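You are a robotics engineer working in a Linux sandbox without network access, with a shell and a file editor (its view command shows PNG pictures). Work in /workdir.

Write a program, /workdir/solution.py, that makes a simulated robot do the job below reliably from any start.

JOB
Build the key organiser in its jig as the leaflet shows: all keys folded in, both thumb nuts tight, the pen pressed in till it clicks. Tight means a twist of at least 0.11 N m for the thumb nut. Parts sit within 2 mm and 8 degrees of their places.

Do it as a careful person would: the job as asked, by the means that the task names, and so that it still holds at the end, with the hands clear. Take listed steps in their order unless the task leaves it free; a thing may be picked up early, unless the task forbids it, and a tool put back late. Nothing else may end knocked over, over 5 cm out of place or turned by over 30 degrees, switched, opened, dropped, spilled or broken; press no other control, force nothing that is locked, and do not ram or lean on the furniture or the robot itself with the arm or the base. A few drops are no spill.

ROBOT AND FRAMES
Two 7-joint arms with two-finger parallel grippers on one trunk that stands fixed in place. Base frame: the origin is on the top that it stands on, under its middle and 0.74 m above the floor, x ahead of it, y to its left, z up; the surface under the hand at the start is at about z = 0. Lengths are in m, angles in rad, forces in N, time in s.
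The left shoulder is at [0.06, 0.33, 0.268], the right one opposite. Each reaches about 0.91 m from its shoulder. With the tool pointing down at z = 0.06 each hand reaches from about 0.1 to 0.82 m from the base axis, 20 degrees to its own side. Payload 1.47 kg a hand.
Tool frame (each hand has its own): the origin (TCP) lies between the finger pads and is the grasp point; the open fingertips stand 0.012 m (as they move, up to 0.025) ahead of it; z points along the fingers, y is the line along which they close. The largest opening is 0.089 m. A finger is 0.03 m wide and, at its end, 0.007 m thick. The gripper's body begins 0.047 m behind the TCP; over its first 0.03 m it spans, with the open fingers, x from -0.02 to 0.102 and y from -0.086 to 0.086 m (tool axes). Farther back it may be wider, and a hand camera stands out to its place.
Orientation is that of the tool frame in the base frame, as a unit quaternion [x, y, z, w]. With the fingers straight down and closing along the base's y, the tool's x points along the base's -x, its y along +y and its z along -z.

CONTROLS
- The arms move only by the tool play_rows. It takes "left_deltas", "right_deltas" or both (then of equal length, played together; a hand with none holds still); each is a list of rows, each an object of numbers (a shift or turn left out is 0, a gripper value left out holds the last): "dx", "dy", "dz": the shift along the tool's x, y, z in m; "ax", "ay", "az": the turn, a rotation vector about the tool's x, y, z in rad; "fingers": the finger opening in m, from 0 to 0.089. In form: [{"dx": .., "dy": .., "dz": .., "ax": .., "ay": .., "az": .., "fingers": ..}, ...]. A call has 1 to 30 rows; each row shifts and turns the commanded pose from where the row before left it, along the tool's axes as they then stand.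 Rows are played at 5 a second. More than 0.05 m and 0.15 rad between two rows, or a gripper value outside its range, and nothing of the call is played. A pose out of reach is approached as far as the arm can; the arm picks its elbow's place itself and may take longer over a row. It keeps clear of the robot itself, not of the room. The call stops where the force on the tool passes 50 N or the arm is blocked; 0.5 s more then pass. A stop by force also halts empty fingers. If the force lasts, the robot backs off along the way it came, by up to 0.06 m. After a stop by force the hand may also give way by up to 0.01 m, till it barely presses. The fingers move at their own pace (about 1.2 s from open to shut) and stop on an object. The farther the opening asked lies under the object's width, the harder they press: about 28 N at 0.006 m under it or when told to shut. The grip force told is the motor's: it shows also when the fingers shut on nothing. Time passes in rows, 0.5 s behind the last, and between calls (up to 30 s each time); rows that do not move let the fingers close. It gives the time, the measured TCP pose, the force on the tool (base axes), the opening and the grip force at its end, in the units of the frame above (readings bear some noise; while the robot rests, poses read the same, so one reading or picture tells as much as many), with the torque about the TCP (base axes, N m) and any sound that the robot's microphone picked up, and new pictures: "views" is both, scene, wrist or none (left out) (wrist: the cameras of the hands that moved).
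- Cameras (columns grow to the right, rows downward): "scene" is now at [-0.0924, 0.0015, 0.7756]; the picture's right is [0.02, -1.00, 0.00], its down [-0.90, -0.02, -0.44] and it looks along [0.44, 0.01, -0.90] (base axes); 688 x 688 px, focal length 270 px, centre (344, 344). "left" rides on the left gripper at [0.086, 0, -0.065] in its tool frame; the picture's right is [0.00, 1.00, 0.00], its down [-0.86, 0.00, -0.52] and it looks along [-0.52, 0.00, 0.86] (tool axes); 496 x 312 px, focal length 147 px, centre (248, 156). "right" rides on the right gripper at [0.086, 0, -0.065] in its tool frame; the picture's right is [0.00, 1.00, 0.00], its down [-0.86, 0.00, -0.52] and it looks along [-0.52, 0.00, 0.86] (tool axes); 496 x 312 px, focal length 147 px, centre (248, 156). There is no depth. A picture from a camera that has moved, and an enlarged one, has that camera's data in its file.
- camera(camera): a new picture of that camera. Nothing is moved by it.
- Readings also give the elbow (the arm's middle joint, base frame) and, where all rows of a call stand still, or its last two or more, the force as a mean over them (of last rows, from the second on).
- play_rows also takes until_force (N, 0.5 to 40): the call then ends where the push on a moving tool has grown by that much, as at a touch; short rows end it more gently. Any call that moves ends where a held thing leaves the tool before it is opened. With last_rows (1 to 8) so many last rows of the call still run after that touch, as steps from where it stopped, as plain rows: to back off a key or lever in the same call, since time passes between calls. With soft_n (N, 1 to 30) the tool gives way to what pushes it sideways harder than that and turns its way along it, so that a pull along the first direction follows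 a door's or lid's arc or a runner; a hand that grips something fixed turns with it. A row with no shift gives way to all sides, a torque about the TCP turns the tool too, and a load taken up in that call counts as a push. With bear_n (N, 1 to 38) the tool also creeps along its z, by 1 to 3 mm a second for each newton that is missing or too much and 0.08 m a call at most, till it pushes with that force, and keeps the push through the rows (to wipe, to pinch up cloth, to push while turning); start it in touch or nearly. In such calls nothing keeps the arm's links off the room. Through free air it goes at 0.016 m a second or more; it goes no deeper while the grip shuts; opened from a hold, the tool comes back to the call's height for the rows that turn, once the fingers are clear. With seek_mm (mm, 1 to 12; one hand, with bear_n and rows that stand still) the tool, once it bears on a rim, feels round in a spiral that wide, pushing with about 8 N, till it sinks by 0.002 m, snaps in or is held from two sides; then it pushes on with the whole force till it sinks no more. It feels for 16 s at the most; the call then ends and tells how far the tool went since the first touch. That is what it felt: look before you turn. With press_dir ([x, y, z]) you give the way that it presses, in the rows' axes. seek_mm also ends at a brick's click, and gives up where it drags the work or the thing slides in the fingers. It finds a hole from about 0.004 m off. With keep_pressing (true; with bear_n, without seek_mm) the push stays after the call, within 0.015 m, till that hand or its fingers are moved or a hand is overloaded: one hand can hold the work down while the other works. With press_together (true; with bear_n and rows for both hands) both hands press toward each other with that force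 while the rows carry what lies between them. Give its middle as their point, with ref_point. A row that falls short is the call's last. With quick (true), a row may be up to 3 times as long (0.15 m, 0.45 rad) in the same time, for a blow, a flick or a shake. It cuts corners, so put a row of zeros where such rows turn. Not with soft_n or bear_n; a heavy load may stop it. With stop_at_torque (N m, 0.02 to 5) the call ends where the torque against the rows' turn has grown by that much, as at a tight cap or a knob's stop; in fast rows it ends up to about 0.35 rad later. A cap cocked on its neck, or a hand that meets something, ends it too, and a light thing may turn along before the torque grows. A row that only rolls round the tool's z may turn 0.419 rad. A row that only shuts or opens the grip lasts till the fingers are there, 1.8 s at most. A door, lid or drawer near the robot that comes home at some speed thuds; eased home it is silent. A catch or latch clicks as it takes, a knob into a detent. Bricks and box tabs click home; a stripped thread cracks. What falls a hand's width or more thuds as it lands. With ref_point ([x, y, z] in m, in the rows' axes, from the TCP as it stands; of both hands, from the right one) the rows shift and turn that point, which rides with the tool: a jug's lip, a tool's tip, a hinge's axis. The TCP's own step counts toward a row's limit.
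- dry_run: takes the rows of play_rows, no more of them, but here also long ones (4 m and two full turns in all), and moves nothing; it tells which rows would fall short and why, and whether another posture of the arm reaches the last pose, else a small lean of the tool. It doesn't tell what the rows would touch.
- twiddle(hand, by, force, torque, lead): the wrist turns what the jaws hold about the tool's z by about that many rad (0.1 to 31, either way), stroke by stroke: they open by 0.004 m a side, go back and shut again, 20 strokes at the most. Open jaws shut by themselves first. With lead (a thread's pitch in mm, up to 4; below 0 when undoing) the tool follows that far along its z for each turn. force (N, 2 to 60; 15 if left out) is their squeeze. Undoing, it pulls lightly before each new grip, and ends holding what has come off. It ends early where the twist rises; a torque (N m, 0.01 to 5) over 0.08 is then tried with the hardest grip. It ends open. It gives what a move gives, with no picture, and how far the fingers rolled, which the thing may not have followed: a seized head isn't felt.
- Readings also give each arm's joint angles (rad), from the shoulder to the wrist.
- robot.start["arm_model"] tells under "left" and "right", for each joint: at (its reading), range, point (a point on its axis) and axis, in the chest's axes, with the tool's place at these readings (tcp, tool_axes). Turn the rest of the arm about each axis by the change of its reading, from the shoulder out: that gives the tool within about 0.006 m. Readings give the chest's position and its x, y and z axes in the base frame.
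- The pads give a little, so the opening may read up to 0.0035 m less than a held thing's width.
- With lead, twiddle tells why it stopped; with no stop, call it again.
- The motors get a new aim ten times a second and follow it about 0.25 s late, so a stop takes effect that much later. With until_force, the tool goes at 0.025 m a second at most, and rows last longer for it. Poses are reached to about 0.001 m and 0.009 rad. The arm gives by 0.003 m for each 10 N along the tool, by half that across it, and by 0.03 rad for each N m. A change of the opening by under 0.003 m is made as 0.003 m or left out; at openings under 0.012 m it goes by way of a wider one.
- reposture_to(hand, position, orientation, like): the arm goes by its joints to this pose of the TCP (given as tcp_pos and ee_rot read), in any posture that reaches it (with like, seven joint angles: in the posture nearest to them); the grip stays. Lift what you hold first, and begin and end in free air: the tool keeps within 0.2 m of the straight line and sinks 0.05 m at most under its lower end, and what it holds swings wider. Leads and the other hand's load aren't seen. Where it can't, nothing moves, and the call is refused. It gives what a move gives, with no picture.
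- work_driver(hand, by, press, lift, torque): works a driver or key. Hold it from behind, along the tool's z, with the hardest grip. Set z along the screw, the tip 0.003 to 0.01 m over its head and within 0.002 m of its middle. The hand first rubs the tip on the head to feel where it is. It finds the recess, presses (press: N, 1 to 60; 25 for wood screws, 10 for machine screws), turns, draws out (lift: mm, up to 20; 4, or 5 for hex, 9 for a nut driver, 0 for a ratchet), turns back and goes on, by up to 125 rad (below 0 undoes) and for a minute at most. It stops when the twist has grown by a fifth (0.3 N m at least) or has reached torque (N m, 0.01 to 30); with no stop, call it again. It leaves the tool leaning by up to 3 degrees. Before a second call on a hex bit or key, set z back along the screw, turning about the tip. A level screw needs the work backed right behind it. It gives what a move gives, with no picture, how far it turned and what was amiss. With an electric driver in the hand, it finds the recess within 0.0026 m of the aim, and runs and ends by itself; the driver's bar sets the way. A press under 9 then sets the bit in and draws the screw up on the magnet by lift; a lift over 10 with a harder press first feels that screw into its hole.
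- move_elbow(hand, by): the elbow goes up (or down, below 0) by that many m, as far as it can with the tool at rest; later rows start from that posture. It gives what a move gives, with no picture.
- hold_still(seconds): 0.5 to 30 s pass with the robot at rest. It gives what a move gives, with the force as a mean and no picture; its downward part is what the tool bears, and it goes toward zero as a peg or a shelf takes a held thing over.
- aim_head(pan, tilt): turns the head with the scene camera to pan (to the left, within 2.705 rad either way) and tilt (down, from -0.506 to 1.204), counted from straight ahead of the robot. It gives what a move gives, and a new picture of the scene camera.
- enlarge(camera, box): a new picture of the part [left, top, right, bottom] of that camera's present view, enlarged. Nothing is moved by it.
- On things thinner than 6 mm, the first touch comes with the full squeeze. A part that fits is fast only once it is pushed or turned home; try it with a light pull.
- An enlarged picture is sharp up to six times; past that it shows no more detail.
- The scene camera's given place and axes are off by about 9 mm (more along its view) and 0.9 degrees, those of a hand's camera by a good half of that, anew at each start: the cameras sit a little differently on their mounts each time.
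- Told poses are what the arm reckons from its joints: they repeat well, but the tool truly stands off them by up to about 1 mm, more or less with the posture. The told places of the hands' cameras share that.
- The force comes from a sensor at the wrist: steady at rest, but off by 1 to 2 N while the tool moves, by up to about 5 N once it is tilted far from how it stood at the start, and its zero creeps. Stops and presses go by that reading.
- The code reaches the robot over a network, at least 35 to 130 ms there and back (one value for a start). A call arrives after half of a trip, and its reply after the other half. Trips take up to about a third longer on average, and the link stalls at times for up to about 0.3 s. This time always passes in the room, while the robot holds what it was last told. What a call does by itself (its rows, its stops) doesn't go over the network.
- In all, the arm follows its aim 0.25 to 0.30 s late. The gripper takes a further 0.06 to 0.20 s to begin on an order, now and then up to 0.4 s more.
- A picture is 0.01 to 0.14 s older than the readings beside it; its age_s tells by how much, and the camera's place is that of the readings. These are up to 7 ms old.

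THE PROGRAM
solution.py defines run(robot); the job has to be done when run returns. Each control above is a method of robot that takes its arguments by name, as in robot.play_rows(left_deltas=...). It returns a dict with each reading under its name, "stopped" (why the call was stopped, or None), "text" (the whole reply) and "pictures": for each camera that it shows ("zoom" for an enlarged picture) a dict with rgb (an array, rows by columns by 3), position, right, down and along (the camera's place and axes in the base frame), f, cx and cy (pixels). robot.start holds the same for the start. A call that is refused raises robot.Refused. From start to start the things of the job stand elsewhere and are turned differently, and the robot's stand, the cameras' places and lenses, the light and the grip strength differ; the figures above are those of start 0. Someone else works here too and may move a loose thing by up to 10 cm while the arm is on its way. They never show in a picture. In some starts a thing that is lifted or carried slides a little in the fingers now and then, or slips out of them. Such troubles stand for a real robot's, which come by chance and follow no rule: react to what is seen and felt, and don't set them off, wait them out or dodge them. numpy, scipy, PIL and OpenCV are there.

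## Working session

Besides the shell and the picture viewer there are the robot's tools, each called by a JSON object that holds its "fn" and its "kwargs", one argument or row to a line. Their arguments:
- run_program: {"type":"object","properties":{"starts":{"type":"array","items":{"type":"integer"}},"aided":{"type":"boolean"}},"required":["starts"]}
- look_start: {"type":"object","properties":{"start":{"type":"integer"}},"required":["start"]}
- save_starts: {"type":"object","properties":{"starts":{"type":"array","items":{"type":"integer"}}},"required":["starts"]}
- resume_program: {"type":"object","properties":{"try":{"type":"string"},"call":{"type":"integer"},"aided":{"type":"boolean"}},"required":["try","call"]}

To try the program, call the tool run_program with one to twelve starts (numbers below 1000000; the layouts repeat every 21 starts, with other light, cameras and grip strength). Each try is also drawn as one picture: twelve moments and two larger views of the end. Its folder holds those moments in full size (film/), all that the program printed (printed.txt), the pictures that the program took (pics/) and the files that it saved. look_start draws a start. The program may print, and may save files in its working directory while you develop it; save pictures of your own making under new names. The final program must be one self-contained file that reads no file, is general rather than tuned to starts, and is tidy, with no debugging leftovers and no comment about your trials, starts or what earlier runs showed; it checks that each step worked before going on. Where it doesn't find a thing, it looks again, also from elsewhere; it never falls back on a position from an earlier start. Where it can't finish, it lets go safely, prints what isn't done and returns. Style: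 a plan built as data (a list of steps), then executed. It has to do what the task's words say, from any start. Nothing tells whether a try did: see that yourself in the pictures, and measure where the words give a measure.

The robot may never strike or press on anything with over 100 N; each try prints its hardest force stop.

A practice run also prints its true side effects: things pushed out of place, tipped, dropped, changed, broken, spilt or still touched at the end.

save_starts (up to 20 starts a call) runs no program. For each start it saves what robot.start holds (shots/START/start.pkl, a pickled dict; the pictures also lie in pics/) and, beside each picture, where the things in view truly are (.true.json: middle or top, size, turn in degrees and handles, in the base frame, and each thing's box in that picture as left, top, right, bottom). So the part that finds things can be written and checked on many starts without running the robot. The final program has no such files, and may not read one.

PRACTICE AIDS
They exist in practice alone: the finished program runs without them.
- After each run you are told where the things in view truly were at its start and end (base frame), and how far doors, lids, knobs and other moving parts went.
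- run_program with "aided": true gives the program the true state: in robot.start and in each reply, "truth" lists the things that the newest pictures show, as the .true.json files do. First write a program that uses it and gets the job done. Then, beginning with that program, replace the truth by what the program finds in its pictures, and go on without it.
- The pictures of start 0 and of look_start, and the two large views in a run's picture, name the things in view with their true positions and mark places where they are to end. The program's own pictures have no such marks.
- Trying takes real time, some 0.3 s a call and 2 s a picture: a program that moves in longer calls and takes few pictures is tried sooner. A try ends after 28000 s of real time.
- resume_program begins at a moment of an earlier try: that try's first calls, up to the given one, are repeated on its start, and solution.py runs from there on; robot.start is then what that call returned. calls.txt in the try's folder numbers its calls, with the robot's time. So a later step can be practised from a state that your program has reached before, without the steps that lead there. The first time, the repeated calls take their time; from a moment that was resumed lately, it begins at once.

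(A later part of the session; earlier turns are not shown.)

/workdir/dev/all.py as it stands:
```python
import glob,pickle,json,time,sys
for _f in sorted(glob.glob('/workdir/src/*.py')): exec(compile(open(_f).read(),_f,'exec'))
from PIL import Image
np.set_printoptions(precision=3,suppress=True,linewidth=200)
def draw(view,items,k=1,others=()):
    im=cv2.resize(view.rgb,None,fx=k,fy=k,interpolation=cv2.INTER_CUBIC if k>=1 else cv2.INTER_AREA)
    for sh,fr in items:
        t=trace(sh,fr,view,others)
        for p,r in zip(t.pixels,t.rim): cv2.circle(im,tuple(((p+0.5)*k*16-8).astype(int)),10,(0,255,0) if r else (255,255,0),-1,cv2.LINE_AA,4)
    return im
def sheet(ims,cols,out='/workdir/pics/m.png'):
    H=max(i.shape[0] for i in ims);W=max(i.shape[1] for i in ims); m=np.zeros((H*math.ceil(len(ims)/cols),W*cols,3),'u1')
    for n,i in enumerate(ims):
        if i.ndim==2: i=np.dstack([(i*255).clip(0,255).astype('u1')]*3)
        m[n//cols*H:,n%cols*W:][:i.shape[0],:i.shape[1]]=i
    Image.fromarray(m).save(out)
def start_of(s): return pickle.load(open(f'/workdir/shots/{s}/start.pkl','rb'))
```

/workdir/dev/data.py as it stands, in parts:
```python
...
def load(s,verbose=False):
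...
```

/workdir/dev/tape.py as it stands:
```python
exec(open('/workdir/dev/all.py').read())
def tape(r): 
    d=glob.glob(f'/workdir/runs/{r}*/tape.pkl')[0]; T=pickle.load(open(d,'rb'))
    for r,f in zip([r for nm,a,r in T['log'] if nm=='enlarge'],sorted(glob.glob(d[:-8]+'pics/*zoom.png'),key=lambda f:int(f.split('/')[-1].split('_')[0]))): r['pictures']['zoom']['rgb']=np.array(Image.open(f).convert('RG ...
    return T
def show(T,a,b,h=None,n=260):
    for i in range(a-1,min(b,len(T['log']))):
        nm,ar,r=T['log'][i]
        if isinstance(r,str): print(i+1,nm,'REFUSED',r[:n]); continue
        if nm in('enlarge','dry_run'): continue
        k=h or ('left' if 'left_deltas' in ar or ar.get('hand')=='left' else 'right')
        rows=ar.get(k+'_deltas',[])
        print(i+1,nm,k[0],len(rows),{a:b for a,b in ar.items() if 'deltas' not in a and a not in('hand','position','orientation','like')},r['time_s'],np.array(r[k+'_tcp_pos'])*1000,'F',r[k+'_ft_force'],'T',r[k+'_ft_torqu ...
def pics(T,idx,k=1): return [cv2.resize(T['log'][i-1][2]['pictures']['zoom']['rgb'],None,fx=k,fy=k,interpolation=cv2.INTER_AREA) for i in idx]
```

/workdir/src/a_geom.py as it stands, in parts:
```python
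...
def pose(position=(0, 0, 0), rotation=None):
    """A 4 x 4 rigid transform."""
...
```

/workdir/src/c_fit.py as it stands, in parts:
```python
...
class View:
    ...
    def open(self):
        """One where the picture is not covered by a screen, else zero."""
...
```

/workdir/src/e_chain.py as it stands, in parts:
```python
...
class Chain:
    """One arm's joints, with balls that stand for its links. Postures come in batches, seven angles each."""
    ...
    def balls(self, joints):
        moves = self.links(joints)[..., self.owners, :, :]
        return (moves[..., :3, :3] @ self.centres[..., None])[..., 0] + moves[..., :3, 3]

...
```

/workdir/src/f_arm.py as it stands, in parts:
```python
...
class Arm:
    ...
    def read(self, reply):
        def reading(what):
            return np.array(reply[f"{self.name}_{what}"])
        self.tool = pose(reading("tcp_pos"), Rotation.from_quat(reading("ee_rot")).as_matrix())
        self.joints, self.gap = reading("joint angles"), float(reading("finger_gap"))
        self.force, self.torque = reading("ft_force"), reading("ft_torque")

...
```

{"fn": "run_program", "kwargs": {
  "starts": [0,3,5,15],
  "aided": true
}}

```text
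start 0: the program did not end by itself; ended at 66 s after 44 calls; force stops 0; side effects: keykit lower is still touched; picture: runs/012_start0/film.png
truly, at the start (base frame, m): key jig middle [0.259, 0.101, 0.009], turned -45.0 degrees; post scale middle [0.359, 0.305, 0.03], turned -81.0 degrees; brass door key middle [0.28, 0.358, 0.017], turned -90.0 degrees; brass door key middle [0.235, 0.358, 0.017], turned -90.0 degrees; steel door key middle [0.28, -0.182, 0.017], turned -90.0 degrees; steel door key middle [0.235, -0.182, 0.017], turned -90.0 degrees; liner plate middle [0.33, 0.33, 0.017], turned -90.0 degrees; spacer ring middle [0.28, 0.282, 0.018], turned -90.0 degrees; spacer ring middle [0.235, 0.282, 0.018], turned -90.0 degrees; pen scale middle [0.38, -0.21, 0.02], turned -90.0 degrees; thumb nut middle [0.197, -0.19, 0.008], turned -164.0 degrees; thumb nut middle [0.199, -0.272, 0.01], turned 180.0 degrees; mini pen middle [0.33, -0.209, 0.015], turned -90.0 degrees; key organiser leaflet middle [0.535, 0.118, 0.133], turned -92.0 degrees; key organiser parts board middle [0.31, 0.33, 0.009], turned -90.0 degrees; key organiser parts board middle [0.31, -0.21, 0.008], turned -90.0 degrees
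truly, at the end (base frame, m): key jig middle [0.259, 0.101, 0.009], turned -45.0 degrees; post scale middle [0.264, 0.133, 0.082], turned 135.0 degrees; brass door key middle [0.28, 0.358, 0.017], turned -90.0 degrees; brass door key middle [0.235, 0.358, 0.017], turned -90.0 degrees; steel door key middle [0.28, -0.182, 0.017], turned -90.0 degrees; steel door key middle [0.235, -0.182, 0.017], turned -90.0 degrees; liner plate middle [0.329, 0.33, 0.017], turned -90.0 degrees; spacer ring middle [0.28, 0.282, 0.018], turned -90.0 degrees; spacer ring middle [0.235, 0.282, 0.018], turned -90.0 degrees; pen scale middle [0.38, -0.21, 0.02], turned -90.0 degrees; thumb nut middle [0.197, -0.19, 0.008], turned -164.0 degrees; thumb nut middle [0.199, -0.272, 0.01], turned 180.0 degrees; mini pen middle [0.33, -0.209, 0.015], turned -90.0 degrees; key organiser parts board middle [0.31, 0.33, 0.009], turned -90.0 degrees; key organiser parts board middle [0.31, -0.21, 0.008], turned -90.0 degrees; key organiser leaflet middle [0.535, 0.118, 0.133], turned -92.0 degrees
 #12 fixtures ['jig 0.94 [261, 100, 10] t0', 'parts b 1.16 [333, 310, 5] t0', 'parts b 1.33 [312, -211, 5] t0', 'leaflet 0.79 [538, 118, 133] t0']
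 #24 stock ['spacer  2.47 [236, 283, 18] t0', 'spacer  2.45 [281, 283, 19] t0', 'liner 2.25 [331, 331, 18] t0', 'post sc 2.24 [360, 305, 31] t16', 'brass k 2.02 [281, 358, 18] t0', 'brass k 1.91 [236, 359, 18] t0']
 #24 stock ['steel k 2.53 [281, -182, 18] t0', 'steel k 2.49 [236, -182, 18] t0', 'pen sca 2.42 [380, -210, 20] t0', 'thumb n 2.36 [198, -190, 11] t21', 'thumb n 2.07 [200, -272, 10] t51', 'pen 2.02 [331, -209, 15] t6']
 #26 over left fit cost 0.7 w26 lean16 floor [ 0.12 -0.06  0.02  2.48  0.04  1.01  1.84]
 #29 confirm left post sc 2.37 [360, 305, 30] t17 3
 #32 closed gap 26.0 F [ 0.7 -0.3 -0.6] grip-plan [ 0.29 -0.11 -0.2   0.13 -0.07 -0.1 ]

start 3: the program ran to its end; ended at 240 s after 179 calls; force stops 0; side effects: none; picture: runs/012_start3/film.png
truly, at the start (base frame, m): key jig middle [0.264, -0.204, 0.009], turned -34.0 degrees; post scale middle [0.306, 0.113, 0.028], turned -88.0 degrees; brass door key middle [0.282, 0.158, 0.019], turned -91.0 degrees; brass door key middle [0.235, 0.158, 0.017], turned -90.0 degrees; steel door key middle [0.28, -0.382, 0.017], turned -90.0 degrees; steel door key middle [0.235, -0.382, 0.017], turned -90.0 degrees; liner plate middle [0.33, 0.13, 0.017], turned -90.0 degrees; pen scale middle [0.38, -0.41, 0.02], turned -90.0 degrees; thumb nut middle [0.244, -0.452, 0.014], turned 100.0 degrees; thumb nut middle [0.272, -0.513, 0.01], turned -8.0 degrees; mini pen middle [0.33, -0.409, 0.015], turned -90.0 degrees; key organiser leaflet middle [0.538, -0.084, 0.133], turned -87.0 degrees; key organiser parts board middle [0.31, 0.13, 0.009], turned -90.0 degrees
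truly, at the end (base frame, m): key jig middle [0.264, -0.204, 0.009], turned -34.0 degrees; post scale middle [0.264, -0.204, 0.029], turned 145.0 degrees; brass door key middle [0.289, -0.221, 0.021], turned 145.0 degrees; brass door key middle [0.239, -0.186, 0.021], turned -35.0 degrees; steel door key middle [0.28, -0.382, 0.017], turned -90.0 degrees; steel door key middle [0.235, -0.382, 0.017], turned -90.0 degrees; liner plate middle [0.294, -0.081, 0.001], turned -68.0 degrees; pen scale middle [0.38, -0.41, 0.02], turned -90.0 degrees; thumb nut middle [0.244, -0.452, 0.014], turned 100.0 degrees; thumb nut middle [0.272, -0.513, 0.01], turned -8.0 degrees; mini pen middle [0.33, -0.409, 0.015], turned -90.0 degrees; key organiser leaflet middle [0.538, -0.084, 0.133], turned -87.0 degrees; key organiser parts board middle [0.31, 0.13, 0.009], turned -90.0 degrees; key organiser parts board middle [0.31, -0.41, 0.008], turned -90.0 degrees
#77 jig True [ 0.06 -0.14  0.37 -0.27  0.04  0.06] z0.2 sup 0.69 posts [-0.31  0.23] -0.43 [  0.66 120.  ]
   seen 2.18 [-0.3  0.7  0.3  0.  -0.2 -0.2]
done: put a brass key on its post, folded in
 #84 stock ['liner 2.48 [330, 130, 18] t0', 'spacer  2.43 [235, 82, 20] t0', 'spacer  2.38 [287, 81, 16] t45', 'brass k 2.18 [281, 158, 19] t0']
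 #87 over left fit cost 0.0 w22 lean0  [ 0.58 -0.46  0.04  2.92  0.03  0.69  2.15]
 #88 confirm left brass k 2.24 [281, 158, 18] t0 3
 #93 closed gap 22.1 F [ 0.3 -0.2  0.4] grip-plan [-0.09  0.    0.04 -0.01 -0.02 -0.23]
 #100 held [-0.93 -0.08  1.06  0.41 -0.24 -0.33] 2.31 gap 22.1
 #100 jig True [-0.97  0.2  -0.05  0.04 -0.04  0.07] z0.1 sup 0.65 posts [0.18 0.06] -0.53 [ 0.79 93.  ]
 #105 lowered to 3.2 of 26.0 F [0.4 0.4 0.8] off [ 0.02 -0.98] t=151.5
 #109 jig True [ 0.55  0.4   0.44 -0.   -0.03 -0.1 ] z0.6 sup 0.60 posts [0.66 0.11] -0.57 [  0.77 108.  ]
   seen 2.28 [ 0.7  0.3  1.4  0.9 -0.3 -0.1]
done: put a brass key on its post, folded in
 #111 over left fit cost 0.0 w26 lean0  [ 0.67 -0.21 -0.03  2.7  -0.01  0.64 -0.93]
 #114 confirm left liner 2.28 [330, 130, 18] t0 3
 #119 closed gap 26.1 F [ 0.3 -0.1 -0.1] grip-plan [ 0.78  0.02  0.02 -0.06  0.22 -0.11]
  #122 reposture_to stopped: stopped (left hand): the held thing left the tool; the commanded pose is now the measured one
the liner slipped out of the fingers
 #129 stock ['liner 2.50 [302, -77, 2] t0']
 #132 over left fit cost 0.8 w26 lean0 floor [ 1.    0.21  0.03  2.2  -0.01  0.73 -0.15]
 #135 confirm left liner 2.18 [302, -77, 2] t0 3
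the fingers did not close on the liner as they should
 #149 stock ['liner 2.42 [299, -78, 1] t0']
 #152 over left fit cost 1.0 w26 lean0 floor [ 1.01  0.21  0.03  2.21 -0.01  0.73 -0.15]
 #154 confirm left liner 2.18 [300, -78, 2] t0 3
the fingers did not close on the liner as they should
 #167 stock ['liner 2.48 [297, -79, 1] t0']
 #170 over left fit cost 1.0 w26 lean0 floor [ 1.01  0.21  0.04  2.21 -0.01  0.73 -0.14]
 #172 confirm left liner 2.19 [298, -79, 2] t0 3
the fingers did not close on the liner as they should
NOT DONE: put the liner on the posts
NOT DONE: put a steel key on its post, folded in
NOT DONE: put a steel key on its post, folded in
NOT DONE: put a spacer ring on its post
NOT DONE: put a spacer ring on its post
NOT DONE: put the pen scale on the posts, slot up
NOT DONE: screw a thumb nut on tight
NOT DONE: screw a thumb nut on tight
NOT DONE: press the pen in till it clicks
calls 179 cpu 68 time 239.9

start 5: the program ran to its end; ended at 214 s after 150 calls; force stops 0; side effects: none; picture: runs/012_start5/film.png
truly, at the start (base frame, m): key jig middle [0.198, -0.065, 0.009], turned -56.0 degrees; post scale middle [0.15, 0.149, 0.023], turned 77.0 degrees; brass door key middle [0.23, 0.208, 0.017], turned -90.0 degrees; brass door key middle [0.185, 0.208, 0.017], turned -90.0 degrees; steel door key middle [0.23, -0.332, 0.017], turned -90.0 degrees; steel door key middle [0.185, -0.332, 0.017], turned -90.0 degrees; liner plate middle [0.28, 0.18, 0.017], turned -90.0 degrees; spacer ring middle [0.23, 0.132, 0.018], turned -90.0 degrees; spacer ring middle [0.179, 0.135, 0.016], turned -98.0 degrees; pen scale middle [0.33, -0.36, 0.02], turned -90.0 degrees; thumb nut middle [0.146, -0.382, 0.008], turned -129.0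 degrees; thumb nut middle [0.26, -0.438, 0.014], turned -117.0 degrees; mini pen middle [0.28, -0.359, 0.015], turned -90.0 degrees; key organiser leaflet middle [0.51, -0.037, 0.133], turned -88.0 degrees; key organiser parts board middle [0.26, 0.18, 0.009], turned -90.0 degrees; key organiser parts board middle [0.26, -0.36, 0.008], turned -90.0 degrees
truly, at the end (base frame, m): key jig middle [0.198, -0.065, 0.009], turned -56.0 degrees; post scale middle [0.198, -0.065, 0.029], turned -56.0 degrees; brass door key middle [0.216, -0.09, 0.021], turned 124.0 degrees; steel door key middle [0.23, -0.332, 0.017], turned -90.0 degrees; steel door key middle [0.185, -0.332, 0.017], turned -90.0 degrees; liner plate middle [0.198, -0.066, 0.023], turned 124.0 degrees; spacer ring middle [0.23, 0.132, 0.018], turned -90.0 degrees; spacer ring middle [0.179, 0.135, 0.016], turned -98.0 degrees; pen scale middle [0.33, -0.36, 0.02], turned -90.0 degrees; thumb nut middle [0.146, -0.382, 0.008], turned -129.0 degrees; thumb nut middle [0.26, -0.438, 0.014], turned -117.0 degrees; mini pen middle [0.28, -0.359, 0.015], turned -90.0 degrees; key organiser parts board middle [0.26, -0.36, 0.008], turned -90.0 degrees; key organiser parts board middle [0.26, 0.18, 0.009], turned -90.0 degrees; key organiser leaflet middle [0.51, -0.037, 0.133], turned -88.0 degrees
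scale in the jig's pocket
 #56 over right fit cost 0.0 w22 lean0  [ 1.33  0.48  0.03  1.8  -0.02  0.86 -0.21]
 #57 confirm right brass k 2.19 [184, 207, 18] t0 3
 #62 closed gap 22.0 F [-0.1  0.  -0.2] grip-plan [ 0.04  0.03  0.06 -0.09  0.16  0.18]
 #69 held [-0.3  -0.3   0.45 -0.91  0.05 -0.85] 2.02 gap 22.0
 #69 jig True [ 0.98 -1.36 -0.19 -0.11  0.01  0.14] z-1.0 sup 0.66 posts [-0.06 -0.58] 0.11 [ 0.66 97.  ]
 #72 lowered to 4.0 of 26.0 F [-0.4 -0.1 -0.1] off [-0.33 -0.12] t=108.8
 #76 jig True [-0.38  0.96  0.22 -0.13 -0.21  0.14] z-0.8 sup 0.70 posts [-1.12 -0.4 ] -0.07 [  0.76 120.  ]
   seen 2.03 [ 0.1 -0.8  0.8  0.1  0.2 -0.5]
done: put a brass key on its post, folded in
 #78 over right fit cost 0.0 w22 lean0  [ 1.26  0.52  0.02  1.74 -0.01  0.89 -0.29]
 #80 confirm right brass k 2.15 [229, 208, 18] t0 3
 #83 closed gap 22.0 F [-0.2 -0.1 -0.5] grip-plan [-0.14  0.1  -0.15 -0.25  0.02  0.11]
 #89 held [-0.79 -0.27  1.03 -0.4  -0.09 -0.04] 1.75 gap 22.0
 #89 jig True [-1.1   0.47 -0.75  0.22  0.3  -0.02] z-1.5 sup 0.61 posts [ 0.08 -0.64] -0.21 [ 0.75 99.  ]
 #92 lowered to 4.3 of 26.0 F [-0.3  0.   0.4] off [ 0.29 -0.2 ] t=133.2
 #96 jig True [-0.18  0.05  0.64 -0.02  0.07  0.04] z-0.9 sup 0.60 posts [ 0.32 -0.58] -0.21 [  0.74 108.  ]
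   seen 2.27 [-0.   0.1  1.5  0.  -0.1 -0.4]
done: put a brass key on its post, folded in
 #98 over left fit cost 0.0 w26 lean0  [ 0.57 -0.48  0.04  2.93  0.02  0.69  2.16]
 #101 confirm left liner 2.41 [279, 180, 17] t0 3
 #104 closed gap 26.0 F [0.1 0.  0.3] grip-plan [ 0.34 -0.   -0.34  0.   -0.01  0.03]
 #117 held [-0.16 -0.21  1.    0.01 -0.38 -0.03] 2.15 gap 26.0
 #117 jig True [ 1.2   0.43 -0.26 -0.02 -0.02 -0.43] z-1.2 sup 0.58 posts [-0.02 -0.15] -0.05 [  0.63 109.  ]
 #120 lowered to 1.1 of 23.8 F [-0.3 -0.3  0.8] off [-0.45 -0.29] t=162.7
 #124 jig True [ 0.35  0.48 -0.1   0.18 -0.07  0.07] z-1.3 sup 0.58 posts [ 0.21 -0.34] -0.02 [  0.57 100.  ]
   seen 2.3 [ 0.1 -0.9  1.2 -0.1 -0.  -0. ]
done: put the liner on the posts
the right arm cannot make way
the right arm cannot make way
the right arm cannot make way
the right arm cannot make way
NOT DONE: put a steel key on its post, folded in
NOT DONE: put a steel key on its post, folded in
NOT DONE: put a spacer ring on its post
NOT DONE: put a spacer ring on its post
NOT DONE: put the pen scale on the posts, slot up
NOT DONE: screw a thumb nut on tight
NOT DONE: screw a thumb nut on tight
NOT DONE: press the pen in till it clicks
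calls 150 cpu 53 time 213.8

start 15: the program ran to its end; ended at 244 s after 197 calls; force stops 1, the hardest at 50 N; side effects: none; picture: runs/012_start15/film.png
truly, at the start (base frame, m): key jig middle [0.282, 0.104, 0.009], turned -132.0 degrees; post scale middle [0.334, 0.42, 0.025], turned 112.0 degrees; brass door key middle [0.28, 0.358, 0.017], turned -90.0 degrees; brass door key middle [0.235, 0.358, 0.017], turned -90.0 degrees; steel door key middle [0.28, -0.182, 0.017], turned -90.0 degrees; steel door key middle [0.235, -0.182, 0.017], turned -90.0 degrees; liner plate middle [0.331, 0.331, 0.022], turned -89.0 degrees; spacer ring middle [0.28, 0.282, 0.018], turned -90.0 degrees; spacer ring middle [0.235, 0.282, 0.018], turned -90.0 degrees; pen scale middle [0.38, -0.21, 0.02], turned -90.0 degrees; thumb nut middle [0.307, -0.282, 0.014], turned -49.0 degrees; thumb nut middle [0.196, -0.285, 0.008], turned -54.0 degrees; mini pen middle [0.33, -0.209, 0.015], turned -90.0 degrees; key organiser leaflet middle [0.565, -0.02, 0.133], turned -90.0 degrees; key organiser parts board middle [0.31, -0.21, 0.008], turned -90.0 degrees; key organiser parts board middle [0.31, 0.33, 0.009], turned -90.0 degrees
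truly, at the end (base frame, m): key jig middle [0.282, 0.104, 0.009], turned -132.0 degrees; post scale middle [0.282, 0.104, 0.029], turned 49.0 degrees; steel door key middle [0.302, 0.127, 0.026], turned -131.0 degrees; steel door key middle [0.262, 0.08, 0.026], turned 48.0 degrees; liner plate middle [0.282, 0.103, 0.023], turned -131.0 degrees; spacer ring middle [0.28, 0.282, 0.018], turned -90.0 degrees; spacer ring middle [0.235, 0.282, 0.018], turned -90.0 degrees; pen scale middle [0.38, -0.21, 0.02], turned -90.0 degrees; thumb nut middle [0.307, -0.282, 0.014], turned -49.0 degrees; thumb nut middle [0.196, -0.285, 0.008], turned -54.0 degrees; mini pen middle [0.33, -0.209, 0.015], turned -90.0 degrees; key organiser parts board middle [0.31, 0.33, 0.009], turned -90.0 degrees; key organiser leaflet middle [0.565, -0.02, 0.133], turned -90.0 degrees; key organiser parts board middle [0.31, -0.21, 0.008], turned -90.0 degrees
 outside); the commanded pose is now the measured one
  #184 reposture_to stopped: stopped (right hand): the arm was blocked (hand on something outside); the commanded pose is now the measured one
  #185 reposture_to stopped: stopped (right hand): the arm was blocked (hand on something outside); the commanded pose is now the measured one
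the right arm was stopped on its way: stopped (right hand): the arm was blocked (hand on something outside); the commanded pose is now the measured one
  #186 reposture_to stopped: stopped (right hand): the arm was blocked (hand on something outside); the commanded pose is now the measured one
  #187 reposture_to stopped: stopped (right hand): the arm was blocked (hand on something outside); the commanded pose is now the measured one
  #188 reposture_to stopped: stopped (right hand): the arm was blocked (hand on something outside); the commanded pose is now the measured one
  #189 reposture_to stopped: stopped (right hand): the arm was blocked (hand on something outside); the commanded pose is now the measured one
  #190 reposture_to stopped: stopped (right hand): the arm was blocked (hand on something outside); the commanded pose is now the measured one
the right arm was stopped on its way: stopped (right hand): the arm was blocked (hand on something outside); the commanded pose is now the measured one
  #191 reposture_to stopped: stopped (right hand): the arm was blocked (hand on something outside); the commanded pose is now the measured one
  #192 reposture_to stopped: stopped (right hand): the arm was blocked (hand on something outside); the commanded pose is now the measured one
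  #193 reposture_to stopped: stopped (right hand): the arm was blocked (hand on something outside); the commanded pose is now the measured one
  #194 reposture_to stopped: stopped (right hand): the arm was blocked (hand on something outside); the commanded pose is now the measured one
  #195 reposture_to stopped: stopped (right hand): the arm was blocked (hand on something outside); the commanded pose is now the measured one
the right arm was stopped on its way: stopped (right hand): the arm was blocked (hand on something outside); the commanded pose is now the measured one
NOT DONE: put a spacer ring on its post
NOT DONE: put a spacer ring on its post
NOT DONE: put the pen scale on the posts, slot up
NOT DONE: screw a thumb nut on tight
NOT DONE: screw a thumb nut on tight
NOT DONE: press the pen in till it clicks
calls 197 cpu 64 time 244.0
```

```bash
cd /workdir && export OMP_NUM_THREADS=1 && tail -3 runs/012_start0/printed.txt | cut -c1-300; tail -3 runs/012_start0/calls.txt; ls runs/012_start0; python3 -c "
exec(open('dev/tape.py').read())
T=tape('012_start3'); show(T,115,123,n=80); show(T,133,142,n=150)
T=tape('012_start15'); show(T,174,184,n=150)
"; grep -n -A8 "#17[0-9] " runs/012_start15/printed.txt | cut -c1-200 | head -20
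```

```text
 #26 over left fit cost 0.7 w26 lean16 floor [ 0.12 -0.06  0.02  2.48  0.04  1.01  1.84]
 #29 confirm left post sc 2.37 [360, 305, 30] t17 3
 #32 closed gap 26.0 F [ 0.7 -0.3 -0.6] grip-plan [ 0.29 -0.11 -0.2   0.13 -0.07 -0.1 ]
42 65.3 s enlarge
43 65.4 s enlarge
44 65.7 s enlarge
calls.txt
film
film.png
pics
printed.txt
solution.py
115 play_rows l 2 {} 161.9 [329.4 130.8  53.1] F [0.4, -0.2, -0.2] T [0.04, 0.08, 0.0] g 38.3 
116 play_rows l 1 {} 162.7 [330.7 130.4  53.3] F [0.2, -0.2, 0.0] T [0.04, 0.04, 0.01] g 38.3 
117 play_rows l 1 {} 163.4 [330.2 129.3  53.1] F [0.5, -0.2, 0.2] T [0.03, 0.08, 0.01] g 38.3 
118 play_rows l 5 {'until_force': 3} 165.0 [329.7 131.   39.4] F [0.5, 0.0, 0.0] T [0.01, 0.07, 0.01] g 38.3 
119 play_rows l 1 {} 166.4 [329.8 131.   39.4] F [0.3, -0.1, -0.1] T [0.04, 0.05, 0.01] g 26.1 
120 play_rows l 3 {} 167.6 [329.6 131.   51. ] F [0.4, -0.2, -0.4] T [0.03, 0.07, 0.0] g 26.1 
121 play_rows l 2 {} 168.5 [329.6 131.3  91.7] F [0.4, -0.1, -0.4] T [0.01, 0.07, -0.01] g 26.1 
122 reposture_to l 0 {} 170.7 [294.6 -78.5 101. ] F [-3.4, -2.4, -0.6] T [0.22, -0.25, -0.02] g 0.0 stopped (left hand): the held thing left the tool; the commanded pose is now the
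123 reposture_to l 0 {} 171.9 [303.5 -84.5 235.2] F [0.6, 0.0, -0.6] T [0.0, 0.11, 0.01] g 0.0 
133 play_rows l 1 {} 186.1 [301.8 -77.3  92.2] F [0.2, -0.1, 0.2] T [0.01, 0.04, 0.01] g 38.9 
136 play_rows l 2 {} 187.8 [302.2 -77.4  39.4] F [0.1, -0.1, 0.1] T [0.02, 0.02, 0.01] g 38.9 
137 play_rows l 6 {'until_force': 3} 189.8 [301.9 -77.1  25.3] F [0.0, 0.1, 0.6] T [0.01, 0.04, 0.01] g 38.9 stopped in row 6 (left hand): the force on the tool changed by as much as was asked; the commanded pose now lies on the row's line, as far along as th
138 play_rows l 1 {} 191.2 [302.6 -78.   27. ] F [0.0, -0.7, 4.0] T [0.02, -0.01, 0.0] g 0.0 
139 play_rows l 1 {} 193.4 [302.4 -77.7  27. ] F [0.3, -0.1, -0.1] T [0.01, 0.06, 0.01] g 38.9 
140 play_rows l 1 {} 194.2 [302.  -76.9  44.8] F [0.1, 0.1, 0.0] T [-0.02, 0.02, 0.0] g 38.9 
141 play_rows l 2 {} 195.2 [301.2 -77.   91.8] F [0.1, 0.2, 0.0] T [-0.02, 0.02, 0.0] g 38.9 
142 reposture_to r 0 {} 196.8 [ 314.2 -422.9  419.7] F [-0.3, 0.4, -0.2] T [-0.06, -0.04, 0.01] g 22.1 
175 reposture_to l 0 {} 215.5 [271.8 542.1 299.9] F [-0.3, 0.1, 0.2] T [-0.03, -0.03, 0.01] g 31.6 
176 reposture_to r 0 {} 217.7 [ 399.7 -242.4  400. ] F [-0.3, 0.1, 0.0] T [-0.02, -0.06, 0.0] g 32.3 stopped (right hand): the arm was blocked (hand on something outside); the commanded pose is now the measured one
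177 reposture_to r 0 {} 218.9 [ 412.9 -220.4  394.6] F [-0.1, 0.1, 0.1] T [0.0, -0.03, 0.01] g 32.3 stopped (right hand): the force on the tool passed its limit at 50 N (the readings are from after the stop); the commanded pose is now the measured on
178 reposture_to r 0 {} 220.0 [ 413.4 -219.5  394.6] F [-0.2, 0.0, 0.1] T [0.0, -0.06, 0.0] g 32.3 stopped (right hand): the arm was blocked (hand on something outside); the commanded pose is now the measured one
179 reposture_to r 0 {} 221.0 [ 414.2 -218.1  394.2] F [-0.2, 0.1, 0.2] T [-0.01, -0.05, 0.0] g 32.3 stopped (right hand): the arm was blocked (hand on something outside); the commanded pose is now the measured one
180 reposture_to r 0 {} 222.0 [ 415.2 -217.   394.2] F [-0.2, 0.0, 0.4] T [0.01, -0.05, 0.01] g 32.3 stopped (right hand): the arm was blocked (hand on something outside); the commanded pose is now the measured one
181 reposture_to r 0 {} 224.6 [ 415.7 -216.3  394.2] F [-0.2, 0.0, 0.1] T [0.0, -0.06, 0.01] g 32.3 stopped (right hand): the arm was blocked (hand on something outside); the commanded pose is now the measured one
182 reposture_to r 0 {} 225.6 [ 416.  -215.7  394.1] F [-0.1, 0.0, 0.3] T [0.0, -0.05, 0.0] g 32.3 stopped (right hand): the arm was blocked (hand on something outside); the commanded pose is now the measured one
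183 reposture_to r 0 {} 226.7 [ 416.6 -214.8  394. ] F [-0.2, -0.1, 0.2] T [0.02, -0.05, 0.01] g 32.3 stopped (right hand): the arm was blocked (hand on something outside); the commanded pose is now the measured one
184 reposture_to r 0 {} 227.7 [ 417.6 -214.2  393.9] F [-0.2, 0.1, 0.1] T [-0.01, -0.05, 0.0] g 32.3 stopped (right hand): the arm was blocked (hand on something outside); the commanded pose is now the measured one
55: #174 jig True [ 0.11 -0.71  0.2  -0.17 -0.03  0.08] z-0.7 sup 0.63 posts [-0.31 -0.34] 0.32 [ 0.71 94.  ]
56-   seen 2.29 [ 0.9  0.5  2.9  0.6 -1.1 -0.1]
57-done: put a steel key on its post, folded in
58:  #176 reposture_to stopped: stopped (right hand): the arm was blocked (hand on something outside); the commanded pose is now the measured one
59:  #177 reposture_to stopped: stopped (right hand): the force on the tool passed its limit at 50 N (the readings are from after the stop); the commanded pose is now the measured one
60:  #178 reposture_to stopped: stopped (right hand): the arm was blocked (hand on something outside); the commanded pose is now the measured one
61:  #179 reposture_to stopped: stopped (right hand): the arm was blocked (hand on something outside); the commanded pose is now the measured one
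62-  #180 reposture_to stopped: stopped (right hand): the arm was blocked (hand on something outside); the commanded pose is now the measured one
63-the right arm was stopped on its way: stopped (right hand): the arm was blocked (hand on something outside); the commanded pose is now the measured one
64-  #181 reposture_to stopped: stopped (right hand): the arm was blocked (hand on something outside); the commanded pose is now the measured one
65-  #182 reposture_to stopped: stopped (right hand): the arm was blocked (hand on something outside); the commanded pose is now the measured one
66-  #183 reposture_to stopped: stopped (right hand): the arm was blocked (hand on something outside); the commanded pose is now the measured one
67-  #184 reposture_to stopped: stopped (right hand): the arm was blocked (hand on something outside); the commanded pose is now the measured one
68-  #185 reposture_to stopped: stopped (right hand): the arm was blocked (hand on something outside); the commanded pose is now the measured one
69-the right arm was stopped on its way: stopped (right hand): the arm was blocked (hand on something outside); the commanded pose is now the measured one
```

View /workdir/runs/012_start15/film.png

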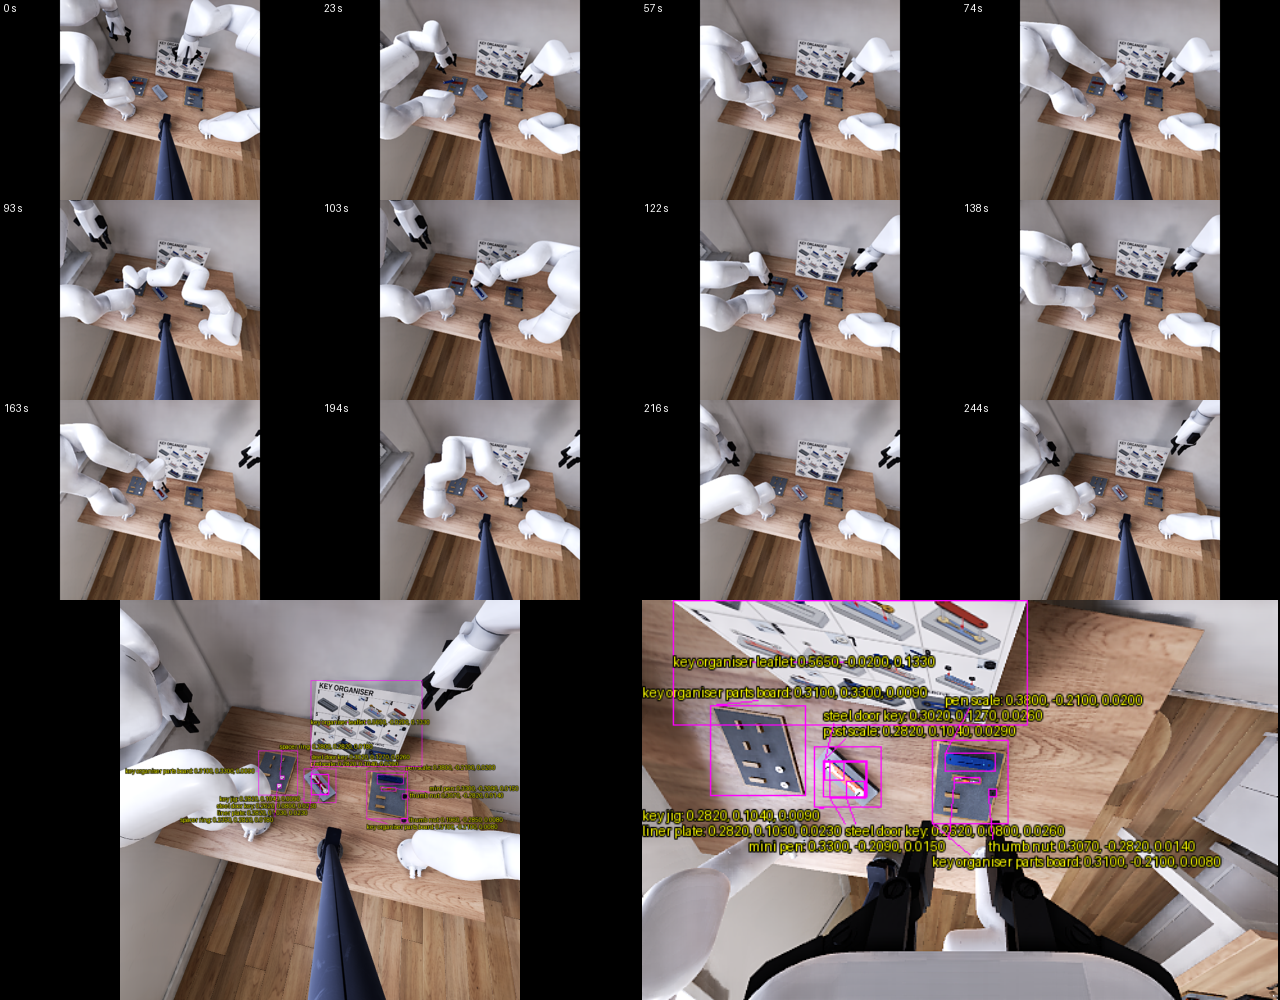

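```bash
cd /workdir && cat > solution.py <<'E'
def run(robot):
    for pan, tilt in ((0, 0.25), (-0.9, 0.25), (0.9, 0.25)):
        robot.aim_head(pan=pan, tilt=tilt)
E
sed -n 33,44p runs/012_start0/calls.txt | tr '\n' ';'; free -g | head -2
```

```text
33 60.8 s play_rows;34 61.8 s play_rows;35 64.8 s reposture_to;36 64.9 s dry_run;37 64.9 s enlarge;38 65.0 s enlarge;39 65.1 s enlarge;40 65.2 s enlarge;41 65.2 s enlarge;42 65.3 s enlarge;43 65.4 s enlarge;44 65.7 s enlarge;               total        used        free      shared  buff/cache   available
Mem:               3           0           3           0           0           3
```

{"fn": "run_program", "kwargs": {
  "starts": [15],
  "aided": true
}}

```text
start 15: the program ran to its end; ended at 6 s after 3 calls; force stops 0; side effects: none; picture: runs/013_start15/film.png
truly, at the start (base frame, m): key jig middle [0.282, 0.104, 0.009], turned -132.0 degrees; post scale middle [0.334, 0.42, 0.025], turned 112.0 degrees; brass door key middle [0.28, 0.358, 0.017], turned -90.0 degrees; brass door key middle [0.235, 0.358, 0.017], turned -90.0 degrees; steel door key middle [0.28, -0.182, 0.017], turned -90.0 degrees; steel door key middle [0.235, -0.182, 0.017], turned -90.0 degrees; liner plate middle [0.331, 0.331, 0.022], turned -89.0 degrees; spacer ring middle [0.28, 0.282, 0.018], turned -90.0 degrees; spacer ring middle [0.235, 0.282, 0.018], turned -90.0 degrees; pen scale middle [0.38, -0.21, 0.02], turned -90.0 degrees; thumb nut middle [0.307, -0.282, 0.014], turned -49.0 degrees; thumb nut middle [0.196, -0.285, 0.008], turned -54.0 degrees; mini pen middle [0.33, -0.209, 0.015], turned -90.0 degrees; key organiser leaflet middle [0.565, -0.02, 0.133], turned -90.0 degrees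; key organiser parts board middle [0.31, -0.21, 0.008], turned -90.0 degrees; key organiser parts board middle [0.31, 0.33, 0.009], turned -90.0 degrees
truly, at the end (base frame, m): key jig middle [0.282, 0.104, 0.009], turned -132.0 degrees; post scale middle [0.334, 0.42, 0.025], turned 112.0 degrees; brass door key middle [0.28, 0.358, 0.017], turned -90.0 degrees; brass door key middle [0.235, 0.358, 0.017], turned -90.0 degrees; steel door key middle [0.28, -0.182, 0.017], turned -90.0 degrees; steel door key middle [0.235, -0.182, 0.017], turned -90.0 degrees; liner plate middle [0.331, 0.331, 0.022], turned -89.0 degrees; spacer ring middle [0.28, 0.282, 0.018], turned -90.0 degrees; spacer ring middle [0.235, 0.282, 0.018], turned -90.0 degrees; pen scale middle [0.38, -0.21, 0.02], turned -90.0 degrees; thumb nut middle [0.307, -0.282, 0.014], turned -49.0 degrees; thumb nut middle [0.196, -0.285, 0.008], turned -54.0 degrees; mini pen middle [0.33, -0.209, 0.015], turned -90.0 degrees; key organiser leaflet middle [0.565, -0.02, 0.133], turned -90.0 degrees; key organiser parts board middle [0.31, -0.21, 0.008], turned -90.0 degrees; key organiser parts board middle [0.31, 0.33, 0.009], turned -90.0 degrees
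```

```bash
cd /workdir && python3 -c "
exec(open('dev/all.py').read())
fs=sorted(glob.glob('runs/013_start15/pics/00[1-3]_scene.png')); print(fs)
ims=[np.array(Image.open(f).convert('RGB').resize((460,460))) for f in fs]
sheet([ims[2],ims[0],ims[1]],3)
print(open(fs[0][:-3]+'json').read())"
```

```text
['runs/013_start15/pics/001_scene.png', 'runs/013_start15/pics/002_scene.png', 'runs/013_start15/pics/003_scene.png']
{"position": [-0.0542, 0.0001, 0.8558], "right": [0.0005, -1.0, 0.0], "down": [-0.2473, -0.0001, -0.9689], "along": [0.9689, 0.0005, -0.2473], "f": 314.2, "cx": 344.0, "cy": 344.0, "age_s": 0.026}
```

View /workdir/pics/m.png

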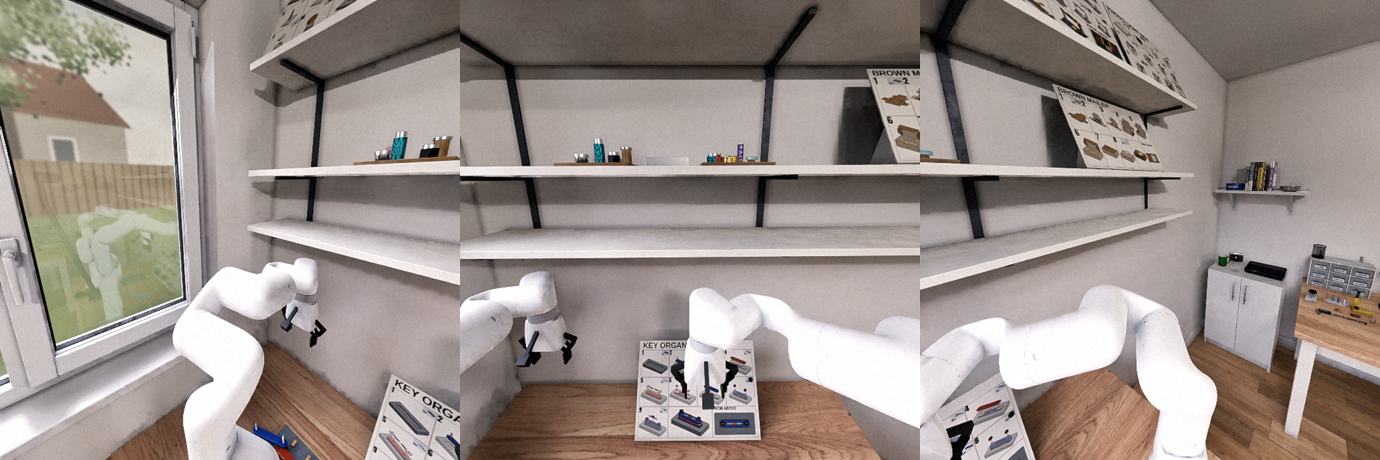

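```bash
cd /workdir && export OMP_NUM_THREADS=1 && python3 - <<'E'
exec(open('dev/tape.py').read())
T=tape('012_start15'); s=T['start']; chest = pose(s["chest position"], np.transpose(s["chest axes"]))
ch=Chain(s['arm_model']['right'],chest)
for i in (176,184):
    q=np.array(T['log'][i-1][2]['right_joint angles']); b=ch.balls(q); print(q,'\n',np.c_[b,ch.radii][4:9])
for k in range(20):
    try: tr=json.load(open(f'shots/{k}/pics/000_scene.true.json'))
    except Exception as e: print(k,e); continue
    st=start_of(k); tr=tr if isinstance(tr,list) else tr.get('things',tr)
    o=[]
    for h in ('left','right'):
        c=Chain(st['arm_model'][h],chest); b=c.balls(np.array(st[h+'_joint angles'])); j=(b[:,2]+c.radii)[5:].argmax()+5; o.append((b[j]+[c.radii[j],0,c.radii[j]]).round(2).tolist())
    print(k,[(t['name'].split()[-1][:4],np.round(t.get('middle'),2).tolist()[:2]) for t in tr if any(w in t['name'] for w in('board','leaflet','jig'))],o)
E
```

```text
[ 0.251 -0.401  0.     1.941  0.002  1.599  0.267] 
 [[-0.004 -0.346  0.558  0.08 ]
 [ 0.161 -0.304  0.602  0.06 ]
 [ 0.325 -0.262  0.646  0.055]
 [ 0.399 -0.243  0.639  0.05 ]
 [ 0.399 -0.243  0.569  0.045]]
[ 0.281 -0.342  0.016  1.915  0.024  1.545  0.197] 
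 [[ 0.013 -0.343  0.561  0.08 ]
 [ 0.177 -0.293  0.6    0.06 ]
 [ 0.341 -0.242  0.638  0.055]
 [ 0.413 -0.22   0.633  0.05 ]
 [ 0.415 -0.218  0.563  0.045]]Traceback (most recent call last):
  File "<stdin>", line 13, in <module>
    return _wrapfunc(a, 'round', decimals=decimals, out=out)
    return _wrapit(obj, method, *args, **kwds)
    result = getattr(arr, method)(*args, **kwds)
TypeError: unsupported operand type(s) for *: 'NoneType' and 'float'
```

```bash
cd /workdir && export OMP_NUM_THREADS=1 && python3 - <<'E'
exec(open('dev/tape.py').read())
for k in range(20):
    tr=json.load(open(f'shots/{k}/pics/000_scene.true.json'))
    if k==0: print(str(tr)[:300])
    st=start_of(k); tr=tr if isinstance(tr,list) else tr.get('things',tr)
    chest = pose(st["chest position"], np.transpose(st["chest axes"]))
    o=[]
    for h in ('left','right'):
        c=Chain(st['arm_model'][h],chest); b=c.balls(np.array(st[h+'_joint angles'])); j=7; o.append((b[j]+[c.radii[j],0,c.radii[j]]).round(2).tolist())
    print(k,[(t['name'].split()[-1][:4],np.round(next(v for kk,v in t.items() if kk.startswith(('middle','top'))),2).tolist()[:2]) for t in tr if any(w in t['name'] for w in('board','leaflet','jig'))],o)
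E
```

```text
{'time_s': 0.0, 'things': [{'name': 'key jig', 'centre': [0.259, 0.101, 0.009], 'size': [0.16, 0.072, 0.018], 'yaw': -45.0, 'tilt': 0, 'foot_top_z': [0.0, 0.018], 'box': [290, 328, 342, 376]}, {'name': 'post scale', 'centre': [0.359, 0.305, 0.03], 'size': [0.12, 0.026, 0.032], 'yaw': -81.0, 'tilt': Traceback (most recent call last):
  File "<stdin>", line 10, in <module>
StopIteration
```

```bash
cd /workdir && export OMP_NUM_THREADS=1 && python3 - <<'E'
exec(open('dev/tape.py').read())
for k in range(20):
    tr=json.load(open(f'shots/{k}/pics/000_scene.true.json'))['things']
    st=start_of(k)
    chest = pose(st["chest position"], np.transpose(st["chest axes"]))
    o=[]
    for h in ('left','right'):
        c=Chain(st['arm_model'][h],chest); b=c.balls(np.array(st[h+'_joint angles'])); j=7; o.append(((b[j]+[c.radii[j],0,c.radii[j]])*100).round().astype(int).tolist())
    print(k,*[t['name'].split()[-1][:3]+str(np.round(np.array(t['centre'][:2])*100).astype(int)) for t in tr if any(w in t['name'] for w in('board','leaflet','jig'))],o)
E
```

```text
0 jig[26 10] lea[54 12] boa[31 33] boa[ 31 -21] [[42, 28, 64], [56, -3, 61]]
1 jig[ 39 -21] lea[ 59 -21] boa[35  5] [[51, -2, 55], [12, -73, 58]]
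2 jig[24 14] lea[54  6] boa[31 35] boa[ 31 -23] [[44, 37, 59], [51, -1, 56]]
3 jig[ 26 -20] lea[54 -8] boa[31 13] [[51, -3, 51], [13, -73, 56]]
4 jig[28 11] lea[54  9] boa[ 31 -21] boa[31 33] [[38, 21, 64], [43, -9, 61]]
5 jig[20 -6] lea[51 -4] boa[26 18] boa[ 26 -36] [[44, 5, 58], [31, -68, 57]]
6 jig[17 -6] lea[ 49 -11] boa[26 18] boa[ 24 -33] [[51, 4, 53], [49, -43, 64]]
7 jig[ 25 -18] lea[56 -4] boa[31 16] boa[ 29 -37] [[55, -4, 56], [25, -70, 57]]
8 jig[28  8] boa[36 28] lea[58 -4] boa[ 32 -25] [[52, 28, 55], [43, -11, 61]]
9 jig[22  0] lea[54  6] boa[ 30 -22] boa[31 34] [[41, 16, 61], [49, -15, 56]]
10 jig[36  9] boa[36 28] lea[60  8] boa[ 36 -27] [[48, 26, 56], [43, -11, 59]]
11 jig[29  9] lea[50  8] boa[26 28] boa[ 25 -26] [[49, 25, 55], [44, -7, 60]]
12 jig[24 12] lea[56  3] boa[31 33] boa[ 30 -21] [[52, 44, 53], [44, -4, 61]]
13 jig[29 11] boa[31 33] lea[55  8] boa[ 30 -22] [[48, 34, 54], [43, -9, 63]]
14 jig[28 13] lea[55  0] boa[31 33] boa[ 31 -26] [[44, 25, 61], [43, -10, 60]]
15 jig[28 10] lea[56 -2] boa[ 31 -21] boa[31 33] [[55, 44, 60], [44, -3, 60]]
16 jig[39 10] lea[61  5] boa[36 38] boa[ 36 -15] [[49, 31, 57], [51, -2, 61]]
17 jig[ 39 -23] lea[ 59 -17] boa[35  7] boa[ 35 -48] [[51, -6, 55], [44, -44, 62]]
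18 jig[39 13] boa[36 38] lea[58 10] boa[ 36 -16] [[48, 39, 55], [51, -6, 63]]
19 jig[38  8] boa[35 28] lea[61 -4] boa[ 36 -26] [[49, 28, 53], [42, -12, 62]]
```

```bash
cd /workdir && cat > solution.py <<'E'
def run(robot):
    def p(tag, r): print(tag, r['time_s'], r['left_tcp_pos'], r['left_ft_force'], r['left_finger_gap'], r['stopped'])
    p('bear', robot.play_rows(left_deltas=[{}] * 4, bear_n=6))
    p('close', robot.play_rows(left_deltas=[{'fingers': 0.0}], bear_n=6))
    p('lift', robot.play_rows(left_deltas=[{'dz': -0.006}] * 2 + [{'dz': -0.03}]))
    robot.enlarge(camera='left', box=[150, 90, 346, 213])
    p('shake', robot.play_rows(left_deltas=[{'dy': 0.04}, {'dy': -0.04}, {'dx': 0.04}, {'dx': -0.04}]))
E
```

```text
(no output)
```

{"fn": "resume_program", "kwargs": {
  "try": "012_start3",
  "call": 137,
  "aided": true
}}

```text
start 3: the program ran to its end; ended at 196 s after 5 calls; force stops 0; side effects: none; picture: runs/014_start3/film.png
truly, at the start (base frame, m): key jig middle [0.264, -0.204, 0.009], turned -34.0 degrees; post scale middle [0.306, 0.113, 0.028], turned -88.0 degrees; brass door key middle [0.282, 0.158, 0.019], turned -91.0 degrees; brass door key middle [0.235, 0.158, 0.017], turned -90.0 degrees; steel door key middle [0.28, -0.382, 0.017], turned -90.0 degrees; steel door key middle [0.235, -0.382, 0.017], turned -90.0 degrees; liner plate middle [0.33, 0.13, 0.017], turned -90.0 degrees; pen scale middle [0.38, -0.41, 0.02], turned -90.0 degrees; thumb nut middle [0.244, -0.452, 0.014], turned 100.0 degrees; thumb nut middle [0.272, -0.513, 0.01], turned -8.0 degrees; mini pen middle [0.33, -0.409, 0.015], turned -90.0 degrees; key organiser leaflet middle [0.538, -0.084, 0.133], turned -87.0 degrees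; key organiser parts board middle [0.31, 0.13, 0.009], turned -90.0 degrees
truly, at the end (base frame, m): key jig middle [0.264, -0.204, 0.009], turned -34.0 degrees; post scale middle [0.264, -0.204, 0.029], turned 145.0 degrees; brass door key middle [0.289, -0.221, 0.021], turned 145.0 degrees; brass door key middle [0.239, -0.186, 0.021], turned -35.0 degrees; steel door key middle [0.28, -0.382, 0.017], turned -90.0 degrees; steel door key middle [0.235, -0.382, 0.017], turned -90.0 degrees; liner plate middle [0.302, -0.077, 0.001], turned -68.0 degrees; pen scale middle [0.38, -0.41, 0.02], turned -90.0 degrees; thumb nut middle [0.244, -0.452, 0.014], turned 100.0 degrees; mini pen middle [0.33, -0.409, 0.015], turned -90.0 degrees; key organiser parts board middle [0.31, 0.13, 0.009], turned -90.0 degrees; key organiser leaflet middle [0.538, -0.084, 0.133], turned -87.0 degrees; key organiser parts board middle [0.31, -0.41, 0.008], turned -90.0 degrees
bear 191.2 [0.3022, -0.0774, 0.0251] [-1.5, 2.3, 6.6] 0.0393 None
close 193.1 [0.3023, -0.0787, 0.0268] [-0.1, 0.2, 6.0] 0.0 None
lift 194.3 [0.3011, -0.0765, 0.0593] [0.1, 0.0, 0.1] 0.0 stopped in row 3 (left hand): the held thing left the tool; the commanded pose is now the measured one
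shake 195.7 [0.3012, -0.0769, 0.0595] [0.1, 0.0, 0.1] 0.0 None
```

```bash
cd /workdir && cat > solution.py <<'E'
def run(robot):
    def p(tag, r): print(tag, [round(v*1000,1) for v in r['left_tcp_pos']], r['left_ft_force'], round(r['left_finger_gap']*1000,1), r['left_finger_force'], (r['stopped'] or '')[:70]); return r
    for force in (8, 20, 32):
        p(f'bear {force}', robot.play_rows(left_deltas=[{}] * 4, bear_n=force, keep_pressing=True))
        for g in (0.031, 0.0275, 0.0245, 0.02):
            r = p(f' {g}', robot.play_rows(left_deltas=[{'fingers': g}], bear_n=force, keep_pressing=True))
        if r['left_finger_gap'] > 0.023:
            p('lift', robot.play_rows(left_deltas=[{'dz': -0.004}] * 3 + [{'dz': -0.02}]))
            robot.enlarge(camera='left', box=[150, 90, 346, 213])
            r = p('shake', robot.play_rows(left_deltas=[{'dy': 0.04}, {'dy': -0.04}, {'dx': 0.04}, {'dx': -0.04}]))
            return
        robot.play_rows(left_deltas=[{'dz': -0.012}])
        robot.play_rows(left_deltas=[{'fingers': 0.039}])
        p('down', robot.play_rows(left_deltas=[{'dz': 0.003}] * 6, until_force=3))
E
```

```text
(no output)
```

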